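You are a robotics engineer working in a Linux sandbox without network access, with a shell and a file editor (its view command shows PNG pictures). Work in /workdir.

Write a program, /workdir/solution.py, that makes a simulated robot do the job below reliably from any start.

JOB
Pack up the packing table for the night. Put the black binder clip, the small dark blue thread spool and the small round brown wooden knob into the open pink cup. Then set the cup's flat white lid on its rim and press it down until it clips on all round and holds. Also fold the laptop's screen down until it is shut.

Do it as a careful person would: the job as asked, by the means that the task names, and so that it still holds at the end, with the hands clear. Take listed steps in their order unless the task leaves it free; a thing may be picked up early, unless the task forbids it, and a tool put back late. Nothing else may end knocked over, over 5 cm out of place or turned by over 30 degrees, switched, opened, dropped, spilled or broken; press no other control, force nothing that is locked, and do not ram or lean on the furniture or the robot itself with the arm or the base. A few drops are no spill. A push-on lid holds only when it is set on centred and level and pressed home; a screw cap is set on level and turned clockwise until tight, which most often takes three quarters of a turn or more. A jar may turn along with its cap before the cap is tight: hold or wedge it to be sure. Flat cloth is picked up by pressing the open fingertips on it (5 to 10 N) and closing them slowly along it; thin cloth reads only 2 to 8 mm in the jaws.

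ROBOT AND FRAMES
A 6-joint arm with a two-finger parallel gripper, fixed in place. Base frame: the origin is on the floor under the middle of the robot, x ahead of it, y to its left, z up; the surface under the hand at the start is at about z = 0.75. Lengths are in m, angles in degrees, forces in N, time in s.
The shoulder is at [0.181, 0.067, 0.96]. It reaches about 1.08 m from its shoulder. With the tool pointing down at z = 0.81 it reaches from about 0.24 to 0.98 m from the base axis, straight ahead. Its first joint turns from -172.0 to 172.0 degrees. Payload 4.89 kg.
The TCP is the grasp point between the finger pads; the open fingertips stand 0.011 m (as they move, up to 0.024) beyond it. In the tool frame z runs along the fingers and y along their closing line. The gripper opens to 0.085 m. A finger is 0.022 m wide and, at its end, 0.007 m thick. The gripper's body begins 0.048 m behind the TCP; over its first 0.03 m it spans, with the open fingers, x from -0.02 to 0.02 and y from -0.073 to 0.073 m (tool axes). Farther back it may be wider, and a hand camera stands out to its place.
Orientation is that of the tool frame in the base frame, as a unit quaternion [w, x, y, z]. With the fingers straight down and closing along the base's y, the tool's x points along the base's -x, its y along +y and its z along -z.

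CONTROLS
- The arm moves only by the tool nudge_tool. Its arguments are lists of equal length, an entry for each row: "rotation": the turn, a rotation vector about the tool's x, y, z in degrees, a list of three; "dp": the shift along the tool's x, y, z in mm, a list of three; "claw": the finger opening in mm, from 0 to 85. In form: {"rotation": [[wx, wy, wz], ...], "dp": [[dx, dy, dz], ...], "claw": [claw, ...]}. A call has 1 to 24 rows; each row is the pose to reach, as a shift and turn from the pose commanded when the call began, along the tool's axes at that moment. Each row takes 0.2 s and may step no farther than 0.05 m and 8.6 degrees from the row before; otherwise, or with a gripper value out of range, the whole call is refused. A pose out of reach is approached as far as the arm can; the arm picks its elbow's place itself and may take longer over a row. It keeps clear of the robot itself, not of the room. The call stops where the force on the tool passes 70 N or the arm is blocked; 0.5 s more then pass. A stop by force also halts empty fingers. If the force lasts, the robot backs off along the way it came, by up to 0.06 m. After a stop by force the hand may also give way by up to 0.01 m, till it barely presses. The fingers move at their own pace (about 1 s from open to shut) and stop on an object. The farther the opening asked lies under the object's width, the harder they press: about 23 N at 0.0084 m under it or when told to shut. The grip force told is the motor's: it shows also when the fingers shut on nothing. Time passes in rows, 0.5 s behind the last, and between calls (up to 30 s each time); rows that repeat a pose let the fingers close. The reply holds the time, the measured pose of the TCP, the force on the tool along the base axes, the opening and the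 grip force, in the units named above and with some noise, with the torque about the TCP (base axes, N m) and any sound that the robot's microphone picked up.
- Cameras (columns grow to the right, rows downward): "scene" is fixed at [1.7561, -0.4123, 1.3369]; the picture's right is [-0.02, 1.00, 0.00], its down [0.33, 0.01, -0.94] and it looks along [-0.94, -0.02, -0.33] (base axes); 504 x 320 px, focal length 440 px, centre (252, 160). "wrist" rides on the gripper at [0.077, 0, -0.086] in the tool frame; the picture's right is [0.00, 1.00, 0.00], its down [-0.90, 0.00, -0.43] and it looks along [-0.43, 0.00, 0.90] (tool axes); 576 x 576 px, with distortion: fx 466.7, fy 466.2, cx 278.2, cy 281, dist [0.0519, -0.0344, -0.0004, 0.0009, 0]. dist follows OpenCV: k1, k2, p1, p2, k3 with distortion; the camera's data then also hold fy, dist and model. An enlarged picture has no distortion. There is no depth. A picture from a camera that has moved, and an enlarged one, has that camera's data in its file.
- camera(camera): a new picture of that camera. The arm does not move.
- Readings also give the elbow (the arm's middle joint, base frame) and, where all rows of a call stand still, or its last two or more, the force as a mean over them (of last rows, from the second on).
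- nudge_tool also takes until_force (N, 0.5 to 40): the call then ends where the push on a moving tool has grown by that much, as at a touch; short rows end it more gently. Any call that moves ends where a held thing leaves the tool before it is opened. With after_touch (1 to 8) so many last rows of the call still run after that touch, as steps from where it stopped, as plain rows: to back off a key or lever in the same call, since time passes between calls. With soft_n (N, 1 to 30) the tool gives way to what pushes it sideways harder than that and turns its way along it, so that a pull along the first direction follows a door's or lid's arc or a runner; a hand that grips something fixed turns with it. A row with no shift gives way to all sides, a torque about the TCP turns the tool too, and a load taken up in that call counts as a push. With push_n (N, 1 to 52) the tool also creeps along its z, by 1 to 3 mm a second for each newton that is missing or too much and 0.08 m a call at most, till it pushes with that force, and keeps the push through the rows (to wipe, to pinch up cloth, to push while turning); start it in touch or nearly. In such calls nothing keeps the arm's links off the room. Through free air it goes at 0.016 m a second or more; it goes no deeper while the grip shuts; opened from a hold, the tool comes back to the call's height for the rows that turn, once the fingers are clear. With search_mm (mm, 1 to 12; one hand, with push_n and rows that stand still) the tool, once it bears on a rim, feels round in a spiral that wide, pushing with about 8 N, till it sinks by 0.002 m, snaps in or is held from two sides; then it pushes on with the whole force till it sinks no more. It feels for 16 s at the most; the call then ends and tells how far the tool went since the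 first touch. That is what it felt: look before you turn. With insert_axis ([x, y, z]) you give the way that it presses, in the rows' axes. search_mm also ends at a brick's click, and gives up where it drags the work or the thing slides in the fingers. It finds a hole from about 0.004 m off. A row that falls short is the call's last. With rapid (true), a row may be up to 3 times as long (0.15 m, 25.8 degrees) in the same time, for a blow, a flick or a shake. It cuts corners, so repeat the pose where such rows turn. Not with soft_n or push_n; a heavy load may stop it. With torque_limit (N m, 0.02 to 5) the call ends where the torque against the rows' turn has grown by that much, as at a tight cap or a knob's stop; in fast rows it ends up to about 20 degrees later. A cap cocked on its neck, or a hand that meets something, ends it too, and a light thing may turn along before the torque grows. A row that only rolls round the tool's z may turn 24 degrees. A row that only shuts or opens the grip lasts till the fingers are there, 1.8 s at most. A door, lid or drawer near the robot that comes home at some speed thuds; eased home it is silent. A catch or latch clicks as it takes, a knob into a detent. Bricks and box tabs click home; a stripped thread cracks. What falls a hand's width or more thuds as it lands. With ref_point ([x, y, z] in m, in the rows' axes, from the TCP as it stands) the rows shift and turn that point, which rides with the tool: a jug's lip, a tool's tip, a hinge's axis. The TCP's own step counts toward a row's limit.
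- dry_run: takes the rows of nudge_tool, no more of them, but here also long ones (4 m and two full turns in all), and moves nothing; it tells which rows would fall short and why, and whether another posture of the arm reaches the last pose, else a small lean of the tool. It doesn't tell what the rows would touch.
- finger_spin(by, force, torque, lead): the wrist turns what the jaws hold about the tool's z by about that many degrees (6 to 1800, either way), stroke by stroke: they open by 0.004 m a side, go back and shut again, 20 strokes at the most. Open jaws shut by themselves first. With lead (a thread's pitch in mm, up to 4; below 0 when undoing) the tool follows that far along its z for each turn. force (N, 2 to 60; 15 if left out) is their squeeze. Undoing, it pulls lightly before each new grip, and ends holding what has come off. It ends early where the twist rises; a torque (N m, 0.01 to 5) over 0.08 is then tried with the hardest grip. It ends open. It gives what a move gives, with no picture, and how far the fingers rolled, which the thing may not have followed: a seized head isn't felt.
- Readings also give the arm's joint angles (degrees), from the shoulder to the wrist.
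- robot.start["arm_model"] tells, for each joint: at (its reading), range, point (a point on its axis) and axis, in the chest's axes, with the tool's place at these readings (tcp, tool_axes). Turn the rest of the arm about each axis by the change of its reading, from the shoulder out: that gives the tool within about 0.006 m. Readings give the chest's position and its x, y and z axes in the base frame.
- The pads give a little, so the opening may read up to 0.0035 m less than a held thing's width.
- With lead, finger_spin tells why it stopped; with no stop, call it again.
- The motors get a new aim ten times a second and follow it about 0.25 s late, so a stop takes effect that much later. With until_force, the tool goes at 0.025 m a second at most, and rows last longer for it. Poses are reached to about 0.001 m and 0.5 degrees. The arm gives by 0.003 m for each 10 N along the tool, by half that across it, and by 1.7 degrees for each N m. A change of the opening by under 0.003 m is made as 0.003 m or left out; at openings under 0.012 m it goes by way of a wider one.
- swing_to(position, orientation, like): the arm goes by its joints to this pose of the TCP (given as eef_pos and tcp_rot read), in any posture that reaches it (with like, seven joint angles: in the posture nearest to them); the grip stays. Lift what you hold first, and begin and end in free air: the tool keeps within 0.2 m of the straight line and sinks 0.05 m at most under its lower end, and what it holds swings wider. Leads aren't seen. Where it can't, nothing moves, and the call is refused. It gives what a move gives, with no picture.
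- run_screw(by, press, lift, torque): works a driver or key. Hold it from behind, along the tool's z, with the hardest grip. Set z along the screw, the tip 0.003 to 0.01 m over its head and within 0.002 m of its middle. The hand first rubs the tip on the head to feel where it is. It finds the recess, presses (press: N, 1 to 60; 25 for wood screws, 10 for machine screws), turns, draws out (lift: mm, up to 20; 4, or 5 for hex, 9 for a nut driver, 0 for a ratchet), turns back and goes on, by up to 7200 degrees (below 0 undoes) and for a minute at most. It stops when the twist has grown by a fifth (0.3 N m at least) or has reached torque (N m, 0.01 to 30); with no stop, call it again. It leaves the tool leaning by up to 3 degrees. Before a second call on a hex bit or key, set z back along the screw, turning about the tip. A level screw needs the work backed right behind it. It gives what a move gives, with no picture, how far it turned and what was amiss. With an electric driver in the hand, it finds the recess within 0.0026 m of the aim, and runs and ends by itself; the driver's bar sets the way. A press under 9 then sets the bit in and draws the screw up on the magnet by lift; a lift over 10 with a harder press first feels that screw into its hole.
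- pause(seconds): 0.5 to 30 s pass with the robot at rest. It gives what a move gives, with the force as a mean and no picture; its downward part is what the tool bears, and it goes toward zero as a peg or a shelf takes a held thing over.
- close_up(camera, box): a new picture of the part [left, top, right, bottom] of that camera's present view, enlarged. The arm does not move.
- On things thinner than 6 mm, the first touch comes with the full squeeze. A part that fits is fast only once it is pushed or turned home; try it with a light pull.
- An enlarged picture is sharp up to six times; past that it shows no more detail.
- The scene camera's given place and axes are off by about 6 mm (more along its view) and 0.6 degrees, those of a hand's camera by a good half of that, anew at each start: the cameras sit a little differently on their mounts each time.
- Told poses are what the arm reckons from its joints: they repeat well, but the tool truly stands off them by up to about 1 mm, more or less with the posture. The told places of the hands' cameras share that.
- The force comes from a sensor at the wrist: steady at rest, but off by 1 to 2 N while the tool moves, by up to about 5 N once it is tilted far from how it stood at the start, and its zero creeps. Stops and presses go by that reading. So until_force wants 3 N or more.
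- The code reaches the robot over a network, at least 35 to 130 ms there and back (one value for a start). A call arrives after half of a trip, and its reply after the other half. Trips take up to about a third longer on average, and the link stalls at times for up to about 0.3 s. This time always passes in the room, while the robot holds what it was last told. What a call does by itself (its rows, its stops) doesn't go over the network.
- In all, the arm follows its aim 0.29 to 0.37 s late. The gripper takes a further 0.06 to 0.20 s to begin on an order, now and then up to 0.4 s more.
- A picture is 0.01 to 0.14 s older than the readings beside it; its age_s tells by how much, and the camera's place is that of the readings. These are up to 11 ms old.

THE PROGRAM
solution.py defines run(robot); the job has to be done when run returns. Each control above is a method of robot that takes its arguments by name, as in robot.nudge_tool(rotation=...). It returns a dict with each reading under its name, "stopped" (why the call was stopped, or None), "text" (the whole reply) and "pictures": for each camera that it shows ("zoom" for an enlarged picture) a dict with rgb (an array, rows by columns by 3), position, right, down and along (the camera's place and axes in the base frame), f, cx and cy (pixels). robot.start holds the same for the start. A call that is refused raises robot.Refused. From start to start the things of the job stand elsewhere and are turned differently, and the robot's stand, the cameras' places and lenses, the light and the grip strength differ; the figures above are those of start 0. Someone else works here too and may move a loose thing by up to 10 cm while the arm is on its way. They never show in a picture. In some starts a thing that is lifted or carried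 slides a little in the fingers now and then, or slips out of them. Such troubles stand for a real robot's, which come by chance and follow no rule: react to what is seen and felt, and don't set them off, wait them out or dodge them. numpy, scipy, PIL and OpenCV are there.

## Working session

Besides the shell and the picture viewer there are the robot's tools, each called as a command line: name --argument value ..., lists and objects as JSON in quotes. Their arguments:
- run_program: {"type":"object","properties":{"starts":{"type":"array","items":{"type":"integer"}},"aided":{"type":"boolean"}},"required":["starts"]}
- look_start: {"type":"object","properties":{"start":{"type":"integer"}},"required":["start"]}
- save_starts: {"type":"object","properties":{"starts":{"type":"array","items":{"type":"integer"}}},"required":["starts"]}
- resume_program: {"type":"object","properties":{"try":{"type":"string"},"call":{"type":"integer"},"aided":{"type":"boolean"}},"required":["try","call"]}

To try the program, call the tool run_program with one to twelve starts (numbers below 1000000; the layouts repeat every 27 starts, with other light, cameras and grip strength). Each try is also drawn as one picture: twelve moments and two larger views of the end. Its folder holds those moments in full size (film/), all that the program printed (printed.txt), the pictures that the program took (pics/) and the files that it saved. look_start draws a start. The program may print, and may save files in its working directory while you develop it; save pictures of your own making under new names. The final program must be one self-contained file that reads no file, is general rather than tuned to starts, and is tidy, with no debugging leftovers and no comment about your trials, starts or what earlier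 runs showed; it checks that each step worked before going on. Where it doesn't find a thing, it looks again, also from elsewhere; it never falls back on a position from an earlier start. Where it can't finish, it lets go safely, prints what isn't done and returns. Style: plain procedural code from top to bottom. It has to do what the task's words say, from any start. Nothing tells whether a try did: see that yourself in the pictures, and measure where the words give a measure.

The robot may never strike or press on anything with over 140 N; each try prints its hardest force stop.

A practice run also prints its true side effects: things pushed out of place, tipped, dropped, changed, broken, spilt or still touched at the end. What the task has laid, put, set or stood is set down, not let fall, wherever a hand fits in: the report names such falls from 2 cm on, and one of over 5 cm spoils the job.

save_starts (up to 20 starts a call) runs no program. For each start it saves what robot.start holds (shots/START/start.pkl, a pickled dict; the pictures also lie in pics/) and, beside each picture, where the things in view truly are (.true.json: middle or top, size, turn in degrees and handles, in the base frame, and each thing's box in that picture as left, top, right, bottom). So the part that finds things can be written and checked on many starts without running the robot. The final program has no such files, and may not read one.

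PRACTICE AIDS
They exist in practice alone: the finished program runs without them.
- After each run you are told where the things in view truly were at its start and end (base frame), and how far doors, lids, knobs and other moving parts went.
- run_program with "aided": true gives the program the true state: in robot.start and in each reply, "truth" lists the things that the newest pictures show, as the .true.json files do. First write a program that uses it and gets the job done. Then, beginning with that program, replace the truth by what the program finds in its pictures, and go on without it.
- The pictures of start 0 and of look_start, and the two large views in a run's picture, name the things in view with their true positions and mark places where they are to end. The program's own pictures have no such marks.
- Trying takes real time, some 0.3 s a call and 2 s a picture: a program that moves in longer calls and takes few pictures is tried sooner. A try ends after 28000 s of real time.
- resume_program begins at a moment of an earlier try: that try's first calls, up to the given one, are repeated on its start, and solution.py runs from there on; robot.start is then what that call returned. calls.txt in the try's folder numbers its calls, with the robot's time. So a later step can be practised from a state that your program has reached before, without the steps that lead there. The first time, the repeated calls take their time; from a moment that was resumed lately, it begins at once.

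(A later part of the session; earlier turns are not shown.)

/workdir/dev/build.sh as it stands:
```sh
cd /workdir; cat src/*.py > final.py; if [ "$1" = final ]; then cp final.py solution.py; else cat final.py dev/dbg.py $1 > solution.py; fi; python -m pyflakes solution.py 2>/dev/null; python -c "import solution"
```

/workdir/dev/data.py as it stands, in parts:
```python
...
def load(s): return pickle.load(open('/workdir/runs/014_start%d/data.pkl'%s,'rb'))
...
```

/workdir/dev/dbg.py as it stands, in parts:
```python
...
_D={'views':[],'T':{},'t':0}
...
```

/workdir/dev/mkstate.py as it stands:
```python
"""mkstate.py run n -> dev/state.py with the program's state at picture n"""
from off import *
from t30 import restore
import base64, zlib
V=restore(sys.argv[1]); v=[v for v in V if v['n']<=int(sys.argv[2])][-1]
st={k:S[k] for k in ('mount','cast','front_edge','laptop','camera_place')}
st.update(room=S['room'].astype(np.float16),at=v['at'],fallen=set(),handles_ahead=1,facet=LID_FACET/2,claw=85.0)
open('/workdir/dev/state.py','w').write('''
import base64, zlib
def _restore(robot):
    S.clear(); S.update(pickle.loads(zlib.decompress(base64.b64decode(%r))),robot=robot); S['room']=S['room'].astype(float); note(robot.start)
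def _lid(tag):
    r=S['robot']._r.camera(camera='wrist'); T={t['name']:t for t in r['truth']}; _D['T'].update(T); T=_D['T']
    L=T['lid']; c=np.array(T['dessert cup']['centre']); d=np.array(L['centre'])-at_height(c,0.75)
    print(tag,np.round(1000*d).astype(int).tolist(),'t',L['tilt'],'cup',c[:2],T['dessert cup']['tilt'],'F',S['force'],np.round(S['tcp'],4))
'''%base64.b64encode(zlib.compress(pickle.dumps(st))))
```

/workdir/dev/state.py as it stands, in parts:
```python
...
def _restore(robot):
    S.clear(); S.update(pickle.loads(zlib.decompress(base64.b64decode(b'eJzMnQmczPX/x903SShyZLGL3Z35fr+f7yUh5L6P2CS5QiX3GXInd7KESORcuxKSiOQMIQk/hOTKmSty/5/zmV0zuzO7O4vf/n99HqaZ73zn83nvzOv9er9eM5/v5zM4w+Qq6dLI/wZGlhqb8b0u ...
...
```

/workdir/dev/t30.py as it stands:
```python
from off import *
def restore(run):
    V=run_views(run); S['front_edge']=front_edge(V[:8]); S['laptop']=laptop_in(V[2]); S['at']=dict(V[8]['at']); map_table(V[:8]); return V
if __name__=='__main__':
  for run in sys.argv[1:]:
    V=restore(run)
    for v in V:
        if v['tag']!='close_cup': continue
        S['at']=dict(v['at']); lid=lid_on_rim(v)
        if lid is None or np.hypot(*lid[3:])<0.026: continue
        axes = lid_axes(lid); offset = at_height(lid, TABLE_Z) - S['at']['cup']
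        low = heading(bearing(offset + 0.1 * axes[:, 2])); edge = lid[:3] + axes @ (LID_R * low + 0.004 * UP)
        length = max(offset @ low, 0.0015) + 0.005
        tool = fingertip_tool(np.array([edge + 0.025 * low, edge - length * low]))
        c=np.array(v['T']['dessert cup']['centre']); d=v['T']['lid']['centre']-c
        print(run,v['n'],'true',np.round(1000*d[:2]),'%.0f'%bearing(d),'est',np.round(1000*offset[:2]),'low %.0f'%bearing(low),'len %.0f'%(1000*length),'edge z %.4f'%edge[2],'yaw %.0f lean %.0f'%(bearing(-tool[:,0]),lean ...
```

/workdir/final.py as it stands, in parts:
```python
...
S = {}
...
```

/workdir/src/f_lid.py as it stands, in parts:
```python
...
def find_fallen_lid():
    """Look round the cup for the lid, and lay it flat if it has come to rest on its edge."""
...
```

run_program --starts '[87,90,91,92,94,95]' --aided true

```text
start 87: the program ran to its end; ended at 507 s after 317 calls; force stops 0; side effects: none; picture: runs/056_start87/film.png
truly, at the start (base frame, m): binder clip middle [0.342, 0.047, 0.758], turned -93.0 degrees; dessert cup middle [0.521, -0.749, 0.785], turned 19.0 degrees; thread spool middle [0.503, -0.094, 0.765], turned -170.0 degrees; drawer knob middle [0.405, -0.74, 0.762], turned 149.0 degrees; laptop lid middle [0.557, -0.387, 0.853], turned to 128.0 degrees (shut 0.0, open 135.0); snap press lever middle [0.801, 0.17, 1.1], turned to -0.0 degrees (shut 0.0, open 55.0); swing tag middle [0.65, -0.028, 0.75], turned -91.0 degrees; swing tag middle [0.65, -0.09, 0.75], turned -85.0 degrees; tag punch lever middle [0.879, -0.02, 0.886], turned to -0.0 degrees (shut 0.0, open 48.0); swing tag middle [0.65, 0.034, 0.75], turned -92.0 degrees; snap press ram middle [0.83, 0.17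, 0.888], slid to -0.0 (shut 0.0, open 0.06)
truly, at the end (base frame, m): binder clip middle [0.342, 0.047, 0.758], turned -93.0 degrees; dessert cup middle [0.521, -0.752, 0.785], turned 17.0 degrees; thread spool middle [0.503, -0.094, 0.765], turned -170.0 degrees; drawer knob middle [0.441, -0.797, 0.762], turned 148.0 degrees; laptop lid middle [0.557, -0.387, 0.853], turned to 128.0 degrees (shut 0.0, open 135.0); lid middle [0.521, -0.752, 0.818], turned -118.0 degrees; crumpled tissue middle [0.672, -0.685, 0.77], turned -160.0 degrees; snack wrapper middle [0.69, -0.802, 0.775], turned -180.0 degrees; bag of keys middle [0.4, -0.951, 0.79], turned 180.0 degrees; paper tray middle [0.63, -0.94, 0.787], turned -180.0 degrees; bits tray middle [0.4, -0.95, 0.775], turned -180.0 degrees; order pad middle [0.612, -0.985, 0.831], turned -180.0 degrees; order pad middle [0.642, -0.972, 0.806], turned -180.0 degrees; order pad middle [0.62, -1.012, 0.864], turned -180.0 degrees; order pad middle [0.646, -0.999, 0.849], turned -180.0 degrees; paper cup middle [0.86, -0.68, 0.798], turned -180.0 degrees
truly, parts that move: laptop lid turns from 0 (shut) to 135 (open) degrees: 128 at the start, 128 to 128 on the way, 128 at the end; snap press lever turns from 0 (shut) to 55 (open) degrees: -0 at the start, -0 to -0 on the way, -0 at the end; tag punch lever turns from 0 (shut) to 48 (open) degrees: -0 at the start, -0 to -0 on the way, -0 at the end; snap press ram slides from 0 (shut) to 60 (open) mm: -0 at the start, -0 to -0 on the way, -0 at the end
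  28 search clip True [-90, 0, 0] w 0.0851
found clip:16 spool:1 knob:1 cup:1 lid:1 True
P drop 86 fell [r64 a121 z41 t53 cup1]
  68 lay_lid_flat False [-155, 0, -10] w 0.0581
 turned [r344 a108 z5 t0 cup1]
P  ! 115 close_cup stopped in row 9: the held thing left th  [0.4238, -0.5262, 0.7983] w 0.0772
 fell [r268 a109 z5 t0 cup1]
P drop 75 fell [r55 a119 z45 t63 cup1]
  184 lay_lid_flat True [-145, 0, 1] w 0.0578
pP drop 34 fell [r122 a121 z5 t180 cup1]
 turned [r344 a107 z5 t0 cup1]
P  ! 306 close_cup  ['heard: snap'] [0.5211, -0.752, 0.8464] w 0.0
pressed -0.0062 19
RESULT True [r0 a0 z68 t0 cup3]
t 506.3 cpu 73 calls 310 pics 46

start 90: the program ran to its end; ended at 199 s after 128 calls; force stops 0; side effects: none; picture: runs/056_start90/film.png
truly, at the start (base frame, m): binder clip middle [0.386, -0.005, 0.758], turned -20.0 degrees; dessert cup middle [0.544, -0.718, 0.785], turned -111.0 degrees; thread spool middle [0.485, -0.126, 0.765], turned -94.0 degrees; drawer knob middle [0.31, -0.677, 0.762], turned 135.0 degrees; laptop lid middle [0.557, -0.387, 0.853], turned to 128.0 degrees (shut 0.0, open 135.0)
truly, at the end (base frame, m): binder clip middle [0.386, -0.005, 0.758], turned -20.0 degrees; dessert cup middle [0.544, -0.718, 0.785], turned -111.0 degrees; thread spool middle [0.485, -0.126, 0.765], turned -94.0 degrees; drawer knob middle [0.31, -0.677, 0.762], turned 135.0 degrees; laptop lid middle [0.557, -0.387, 0.853], turned to 128.0 degrees (shut 0.0, open 135.0); lid middle [0.342, -0.679, 0.771], turned -53.0 degrees; vest box middle [-0.04, -0.798, 0.897], turned -179.0 degrees; bag of keys middle [0.4, -0.951, 0.79], turned 180.0 degrees; bagged leads middle [0.025, -0.958, 1.05], turned -180.0 degrees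; bits tray middle [0.4, -0.95, 0.775], turned -180.0 degrees; label box middle [-0.015, -0.798, 0.81], turned 179.0 degrees
truly, parts that move: laptop lid turns from 0 (shut) to 135 (open) degrees: 128 at the start, 128 to 128 on the way, 128 at the end; snap press lever turns from 0 (shut) to 55 (open) degrees: -0 at the start, -0 to -0 on the way, -0 at the end
found clip:14 spool:1 knob:1 cup:1 lid:3 True
P drop 67 fell [r54 a143 z46 t65 cup1]
  72 lay_lid_flat True [-125, 0, 0] w 0.0589
  81 search lid True [-65, 0, 0] w 0.0851
  90 search lid True [-118, 0, 0] w 0.0851
  99 search lid True [-118, 0, 0] w 0.0851
  108 search lid True [-118, 0, 0] w 0.0851
  117 search lid True [-118, 0, 0] w 0.0851
  126 search lid True [-118, 0, 0] w 0.0851
RESULT False [r206 a169 z21 t160 cup1]
t 198.4 cpu 30 calls 126 pics 31

start 91: the program ran to its end; ended at 450 s after 282 calls; force stops 0; side effects: none; picture: runs/056_start91/film.png
truly, at the start (base frame, m): binder clip middle [0.47, -0.113, 0.758], turned -150.0 degrees; dessert cup middle [0.585, -0.743, 0.785], turned -175.0 degrees; thread spool middle [0.532, -0.256, 0.765], turned -20.0 degrees; drawer knob middle [0.41, -0.725, 0.762], turned 57.0 degrees; laptop lid middle [0.607, -0.387, 0.853], turned to 128.0 degrees (shut 0.0, open 135.0)
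truly, at the end (base frame, m): binder clip middle [0.47, -0.113, 0.758], turned -150.0 degrees; dessert cup middle [0.588, -0.747, 0.785], turned -175.0 degrees; thread spool middle [0.532, -0.256, 0.765], turned -20.0 degrees; drawer knob middle [0.41, -0.725, 0.762], turned 57.0 degrees; laptop lid middle [0.607, -0.387, 0.853], turned to 128.0 degrees (shut 0.0, open 135.0); lid middle [0.588, -0.747, 0.818], turned 73.0 degrees; crumpled tissue middle [0.722, -0.685, 0.77], turned -160.0 degrees; snack wrapper middle [0.74, -0.803, 0.775], turned 180.0 degrees; paper tray middle [0.68, -0.94, 0.787], turned 180.0 degrees; bag of keys middle [0.45, -0.951, 0.79], turned 180.0 degrees; bits tray middle [0.45, -0.95, 0.775], turned 180.0 degrees; order pad middle [0.662, -0.985, 0.831], turned 180.0 degrees; order pad middle [0.692, -0.972, 0.806], turned 180.0 degrees; order pad middle [0.67, -1.012, 0.864], turned 180.0 degrees; paper cup middle [0.91, -0.68, 0.798], turned 180.0 degrees; laptop middle [0.78, -0.35, 0.757], turned 102.0 degrees
truly, parts that move: laptop lid turns from 0 (shut) to 135 (open) degrees: 128 at the start, 128 to 128 on the way, 128 at the end
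found clip:13 spool:2 knob:2 cup:2 lid:3 True
P  ! 38 close_cup stopped in row 1: the held thing left th  [0.4523, -0.6037, 0.7862] w 0.0777
 fell [r159 a136 z5 t0 cup2]
P drop 83 fell [r60 a125 z43 t58 cup2]
  107 lay_lid_flat True [35, 0, 0] w 0.0581
P drop 50 fell [r130 a128 z5 t180 cup2]
 turned [r311 a108 z5 t0 cup2]
P drop 42 fell [r52 a126 z46 t68 cup2]
  222 lay_lid_flat True [-140, 0, 0] w 0.0581
P  ! 272 close_cup  ['heard: snap'] [0.5927, -0.7534, 0.8473] w 0.0
pressed -0.0063 23
RESULT True [r0 a0 z68 t0 cup3]
t 449.5 cpu 62 calls 276 pics 40

start 92: the program ran to its end; ended at 507 s after 322 calls; force stops 0; side effects: none; picture: runs/056_start92/film.png
truly, at the start (base frame, m): binder clip middle [0.423, -0.044, 0.758], turned -11.0 degrees; dessert cup middle [0.528, -0.682, 0.785], turned -178.0 degrees; thread spool middle [0.509, -0.111, 0.765], turned -80.0 degrees; drawer knob middle [0.313, -0.658, 0.762], turned 22.0 degrees; laptop lid middle [0.557, -0.387, 0.853], turned to 128.0 degrees (shut 0.0, open 135.0); snap press lever middle [0.801, 0.17, 1.1], turned to -0.0 degrees (shut 0.0, open 55.0)
truly, at the end (base frame, m): binder clip middle [0.423, -0.044, 0.758], turned -11.0 degrees; dessert cup middle [0.53, -0.684, 0.785], turned -175.0 degrees; thread spool middle [0.509, -0.111, 0.765], turned -80.0 degrees; drawer knob middle [0.313, -0.658, 0.762], turned 22.0 degrees; laptop lid middle [0.557, -0.387, 0.853], turned to 128.0 degrees (shut 0.0, open 135.0); lid middle [0.53, -0.684, 0.818], turned 100.0 degrees; crumpled tissue middle [0.672, -0.685, 0.77], turned -160.0 degrees; snack wrapper middle [0.69, -0.803, 0.775], turned 180.0 degrees; bag of keys middle [0.4, -0.951, 0.79], turned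 180.0 degrees; paper tray middle [0.63, -0.94, 0.787], turned 180.0 degrees; bits tray middle [0.4, -0.95, 0.775], turned 180.0 degrees; order pad middle [0.642, -0.972, 0.806], turned 180.0 degrees; paper cup middle [0.86, -0.68, 0.798], turned 180.0 degrees; laptop middle [0.73, -0.35, 0.757], turned 102.0 degrees
truly, parts that move: laptop lid turns from 0 (shut) to 135 (open) degrees: 128 at the start, 128 to 128 on the way, 128 at the end; snap press lever turns from 0 (shut) to 55 (open) degrees: -0 at the start, -0 to -0 on the way, -0 at the end
found clip:15 spool:3 knob:1 cup:1 lid:3 True
P  ! 40 close_cup stopped in row 11: the held thing left t  [0.4184, -0.5705, 0.8416] w 0.0773
 fell [r92 a136 z5 t0 cup1]
P drop 55 fell [r52 a137 z47 t71 cup1]
  109 lay_lid_flat True [-140, 0, 0] w 0.0584
P drop 60 fell [r54 a136 z46 t65 cup1]
  164 lay_lid_flat True [35, 0, 0] w 0.0584
pP  ! 205 close_cup stopped in row 7: the held thing left th  [0.4199, -0.5709, 0.8236] w 0.0747
 fell [r130 a132 z5 t0 cup1]
pppP  ! 313 close_cup  ['heard: snap'] [0.5312, -0.6838, 0.8468] w 0.0
pressed -0.0058 12
RESULT True [r0 a0 z68 t0 cup3]
t 506.6 cpu 63 calls 317 pics 42

start 94: the program ran to its end; ended at 404 s after 265 calls; force stops 0; side effects: none; picture: runs/056_start94/film.png
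truly, at the start (base frame, m): binder clip middle [0.52, -0.014, 0.758], turned -137.0 degrees; dessert cup middle [0.548, -0.83, 0.785], turned -63.0 degrees; thread spool middle [0.56, -0.178, 0.765], turned 123.0 degrees; drawer knob middle [0.392, -0.805, 0.762], turned 9.0 degrees; laptop lid middle [0.607, -0.437, 0.853], turned to 128.0 degrees (shut 0.0, open 135.0)
truly, at the end (base frame, m): binder clip middle [0.52, -0.014, 0.758], turned -137.0 degrees; dessert cup middle [0.552, -0.84, 0.785], turned -62.0 degrees; thread spool middle [0.56, -0.178, 0.765], turned 123.0 degrees; drawer knob middle [0.392, -0.805, 0.762], turned 9.0 degrees; laptop lid middle [0.607, -0.437, 0.853], turned to 128.0 degrees (shut 0.0, open 135.0); lid middle [0.552, -0.84, 0.818], turned -157.0 degrees; bag of keys middle [0.45, -1.001, 0.79], turned 180.0 degrees; crumpled tissue middle [0.722, -0.735, 0.77], turned -160.0 degrees; snack wrapper middle [0.74, -0.852, 0.775], turned -180.0 degrees; bits tray middle [0.45, -1.0, 0.775], turned -180.0 degrees; paper tray middle [0.68, -0.99, 0.787], turned -180.0 degrees; order pad middle [0.662, -1.035, 0.831], turned -180.0 degrees; order pad middle [0.692, -1.022, 0.806], turned -180.0 degrees; order pad middle [0.67, -1.062, 0.864], turned -180.0 degrees; paper cup middle [0.91, -0.73, 0.798], turned -180.0 degrees
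truly, parts that move: laptop lid turns from 0 (shut) to 135 (open) degrees: 128 at the start, 128 to 128 on the way, 128 at the end
found clip:14 spool:2 knob:1 cup:1 lid:1 True
P drop 69 fell [r54 a122 z46 t63 cup1]
  72 lay_lid_flat True [-145, 0, 0] w 0.058
pP drop 64 fell [r53 a120 z47 t65 cup1]
  144 lay_lid_flat True [-145, 0, 0] w 0.0588
P  ! 167 close_cup stopped in row 5: the held thing left th  [0.4635, -0.6873, 0.8087] w 0.0772
 fell [r88 a112 z5 t0 cup1]
pP  ! 219 close_cup stopped in row 7: the held thing left th  [0.5205, -0.7837, 0.8411] w 0.0772
 drop 21nn  ! 257 close_cup  ['heard: snap'] [0.5524, -0.841, 0.8487] w 0.0
pressed -0.0062 17
RESULT True [r0 a0 z68 t0 cup10]
t 404.0 cpu 51 calls 261 pics 35

start 95: the program ran to its end; ended at 559 s after 366 calls; force stops 0; side effects: none; picture: runs/056_start95/film.png
truly, at the start (base frame, m): binder clip middle [0.457, 0.053, 0.758], turned -124.0 degrees; dessert cup middle [0.457, -0.822, 0.785], turned 112.0 degrees; thread spool middle [0.314, -0.225, 0.765], turned -42.0 degrees; drawer knob middle [0.525, -0.678, 0.762], turned 87.0 degrees; laptop lid middle [0.557, -0.437, 0.853], turned to 128.0 degrees (shut 0.0, open 135.0)
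truly, at the end (base frame, m): binder clip middle [0.457, 0.053, 0.758], turned -124.0 degrees; dessert cup middle [0.458, -0.823, 0.785], turned 112.0 degrees; thread spool middle [0.314, -0.225, 0.765], turned -42.0 degrees; drawer knob middle [0.525, -0.678, 0.762], turned 87.0 degrees; laptop lid middle [0.557, -0.437, 0.853], turned to 128.0 degrees (shut 0.0, open 135.0); lid middle [0.458, -0.823, 0.818], turned 105.0 degrees; bag of keys middle [0.4, -1.001, 0.79], turned 180.0 degrees; bits tray middle [0.4, -1.0, 0.775], turned -180.0 degrees; crumpled tissue middle [0.672, -0.735, 0.77], turned -160.0 degrees; snack wrapper middle [0.69, -0.852, 0.775], turned -180.0 degrees; paper tray middle [0.63, -0.99, 0.787], turned -180.0 degrees; order pad middle [0.612, -1.035, 0.831], turned -180.0 degrees; order pad middle [0.642, -1.022, 0.806], turned -180.0 degrees; order pad middle [0.62, -1.062, 0.864], turned -180.0 degrees; order pad middle [0.646, -1.049, 0.849], turned -180.0 degrees; paper cup middle [0.86, -0.73, 0.798], turned -180.0 degrees
truly, parts that move: laptop lid turns from 0 (shut) to 135 (open) degrees: 128 at the start, 128 to 128 on the way, 128 at the end; snap press lever turns from 0 (shut) to 55 (open) degrees: -0 at the start, -0 to -0 on the way, -0 at the end
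found clip:15 spool:2 knob:1 cup:0 lid:4 True
  ! 39 pick_lid stopped in row 3: the held thing left th  [0.4029, -0.6541, 0.7855] w 0.0772
pppP  ! 87 close_cup stopped in row 1: the held thing left th  [0.4209, -0.6696, 0.7866] w 0.0776
 fell [r126 a102 z5 t0 cup0]
P drop 49 fell [r123 a119 z5 t180 cup0]
 turned [r388 a96 z5 t0 cup0]
P drop 88 fell [r100 a116 z5 t0 cup0]
P drop 45 fell [r125 a118 z5 t180 cup0]
 turned [r387 a96 z5 t0 cup0]
P  ! 277 seat_lid stopped in row 8: the held thing left th  [0.3923, -0.5474, 0.7932] w 0.0772
 fell [r317 a97 z5 t0 cup0]
  294 search lid True [-58, 0, 0] w 0.0852
pP  ! 354 close_cup  ['heard: snap'] [0.4617, -0.8312, 0.848] w 0.0
pressed -0.0059 11
RESULT True [r0 a0 z68 t0 cup1]
t 558.2 cpu 77 calls 358 pics 52
```

```bash
cd /workdir && python -c "
import pickle;d=pickle.load(open('runs/056_start90/data.pkl','rb'));print([(v['n'],v['tag']) for v in d][8:16])"; grep camera runs/056_start90/calls.txt | sed -n 9,18p | tr '\n' ';'
cat > dev/x_log.py <<'E'
_mv=move
def move(*a,**k):
    r=_mv(*a,**k)
    if _D.get('tag')=='lay_lid_flat':
        t=[t for t in S['robot']._r.camera(camera='wrist')['truth'] if t['name']=='lid']
        print('   ',r and r[:30],np.round(S['tcp'],3),S['width'],t and (t[0]['centre'],t[0]['tilt']))
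    return r
def _run(robot):
    _restore(robot); S['fallen'].add('lid')
    find_fallen_lid()
E
python dev/mkstate.py 056_start90 50 && sh dev/build.sh "dev/state.py dev/x_log.py"
```

```text
[(27, 'close_cup'), (30, 'close_look'), (50, 'close_cup'), (53, 'close_cup'), (56, 'close_cup'), (75, 'close_look'), (78, 'close_look'), (81, 'search')]
27 46.0 s camera;30 49.7 s camera;50 75.4 s camera;51 75.8 s camera;54 79.8 s camera;57 83.7 s camera;76 125.8 s camera;79 130.1 s camera;82 133.9 s camera;85 138.1 s camera;
```

resume_program --try "056_start90" --call 50 --aided true

```text
start 90: the program ran to its end; ended at 121 s after 33 calls; force stops 0; side effects: none; picture: runs/057_start90/film.png
truly, at the start (base frame, m): binder clip middle [0.386, -0.005, 0.758], turned -20.0 degrees; dessert cup middle [0.544, -0.718, 0.785], turned -111.0 degrees; thread spool middle [0.485, -0.126, 0.765], turned -94.0 degrees; drawer knob middle [0.31, -0.677, 0.762], turned 135.0 degrees; laptop lid middle [0.557, -0.387, 0.853], turned to 128.0 degrees (shut 0.0, open 135.0)
truly, at the end (base frame, m): binder clip middle [0.386, -0.005, 0.758], turned -20.0 degrees; dessert cup middle [0.544, -0.718, 0.785], turned -111.0 degrees; thread spool middle [0.485, -0.126, 0.765], turned -94.0 degrees; drawer knob middle [0.31, -0.677, 0.762], turned 135.0 degrees; laptop lid middle [0.557, -0.387, 0.853], turned to 128.0 degrees (shut 0.0, open 135.0); lid middle [0.369, -0.702, 0.755], turned 170.0 degrees; bag of keys middle [0.4, -0.951, 0.79], turned 180.0 degrees; bits tray middle [0.4, -0.95, 0.775], turned -180.0 degrees; crumpled tissue middle [0.672, -0.685, 0.77], turned -160.0 degrees; snack wrapper middle [0.69, -0.802, 0.775], turned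 -180.0 degrees; paper tray middle [0.63, -0.94, 0.787], turned -180.0 degrees; order pad middle [0.612, -0.985, 0.831], turned -180.0 degrees; order pad middle [0.642, -0.972, 0.806], turned -180.0 degrees; paper cup middle [0.86, -0.68, 0.798], turned -180.0 degrees
truly, parts that move: laptop lid turns from 0 (shut) to 135 (open) degrees: 128 at the start, 128 to 128 on the way, 128 at the end; snap press lever turns from 0 (shut) to 55 (open) degrees: -0 at the start, -0 to -0 on the way, -0 at the end
    None [ 0.515 -0.692  0.848] 0.0584 ([0.501, -0.686, 0.796], 65)
    None [ 0.501 -0.684  0.854] 0.0584 ([0.501, -0.686, 0.796], 65)
    None [ 0.501 -0.685  0.864] 0.0091 ([0.494, -0.681, 0.808], 83)
    stopped in row 6: the force on [ 0.359 -0.7    0.859] 0.0096 ([0.361, -0.702, 0.799], 94)
    None [ 0.366 -0.706  0.846] 0.0584 ([0.354, -0.699, 0.798], 103)
    None [ 0.38  -0.712  0.84 ] 0.0584 ([0.361, -0.703, 0.798], 94)
    None [ 0.392 -0.72   0.829] 0.0584 ([0.369, -0.707, 0.798], 83)
    None [ 0.403 -0.726  0.818] 0.0584 ([0.369, -0.702, 0.755], 0)
    None [ 0.412 -0.732  0.801] 0.0584 ([0.369, -0.702, 0.755], 0)
    None [ 0.429 -0.742  0.8  ] 0.0584 ([0.369, -0.702, 0.755], 0)
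    None [ 0.429 -0.742  0.88 ] 0.0584 ([0.369, -0.702, 0.755], 0)
  22 lay_lid_flat True [-119, 0, 0] w 0.0584
t 120.8 cpu 9 calls 22 pics 2
```

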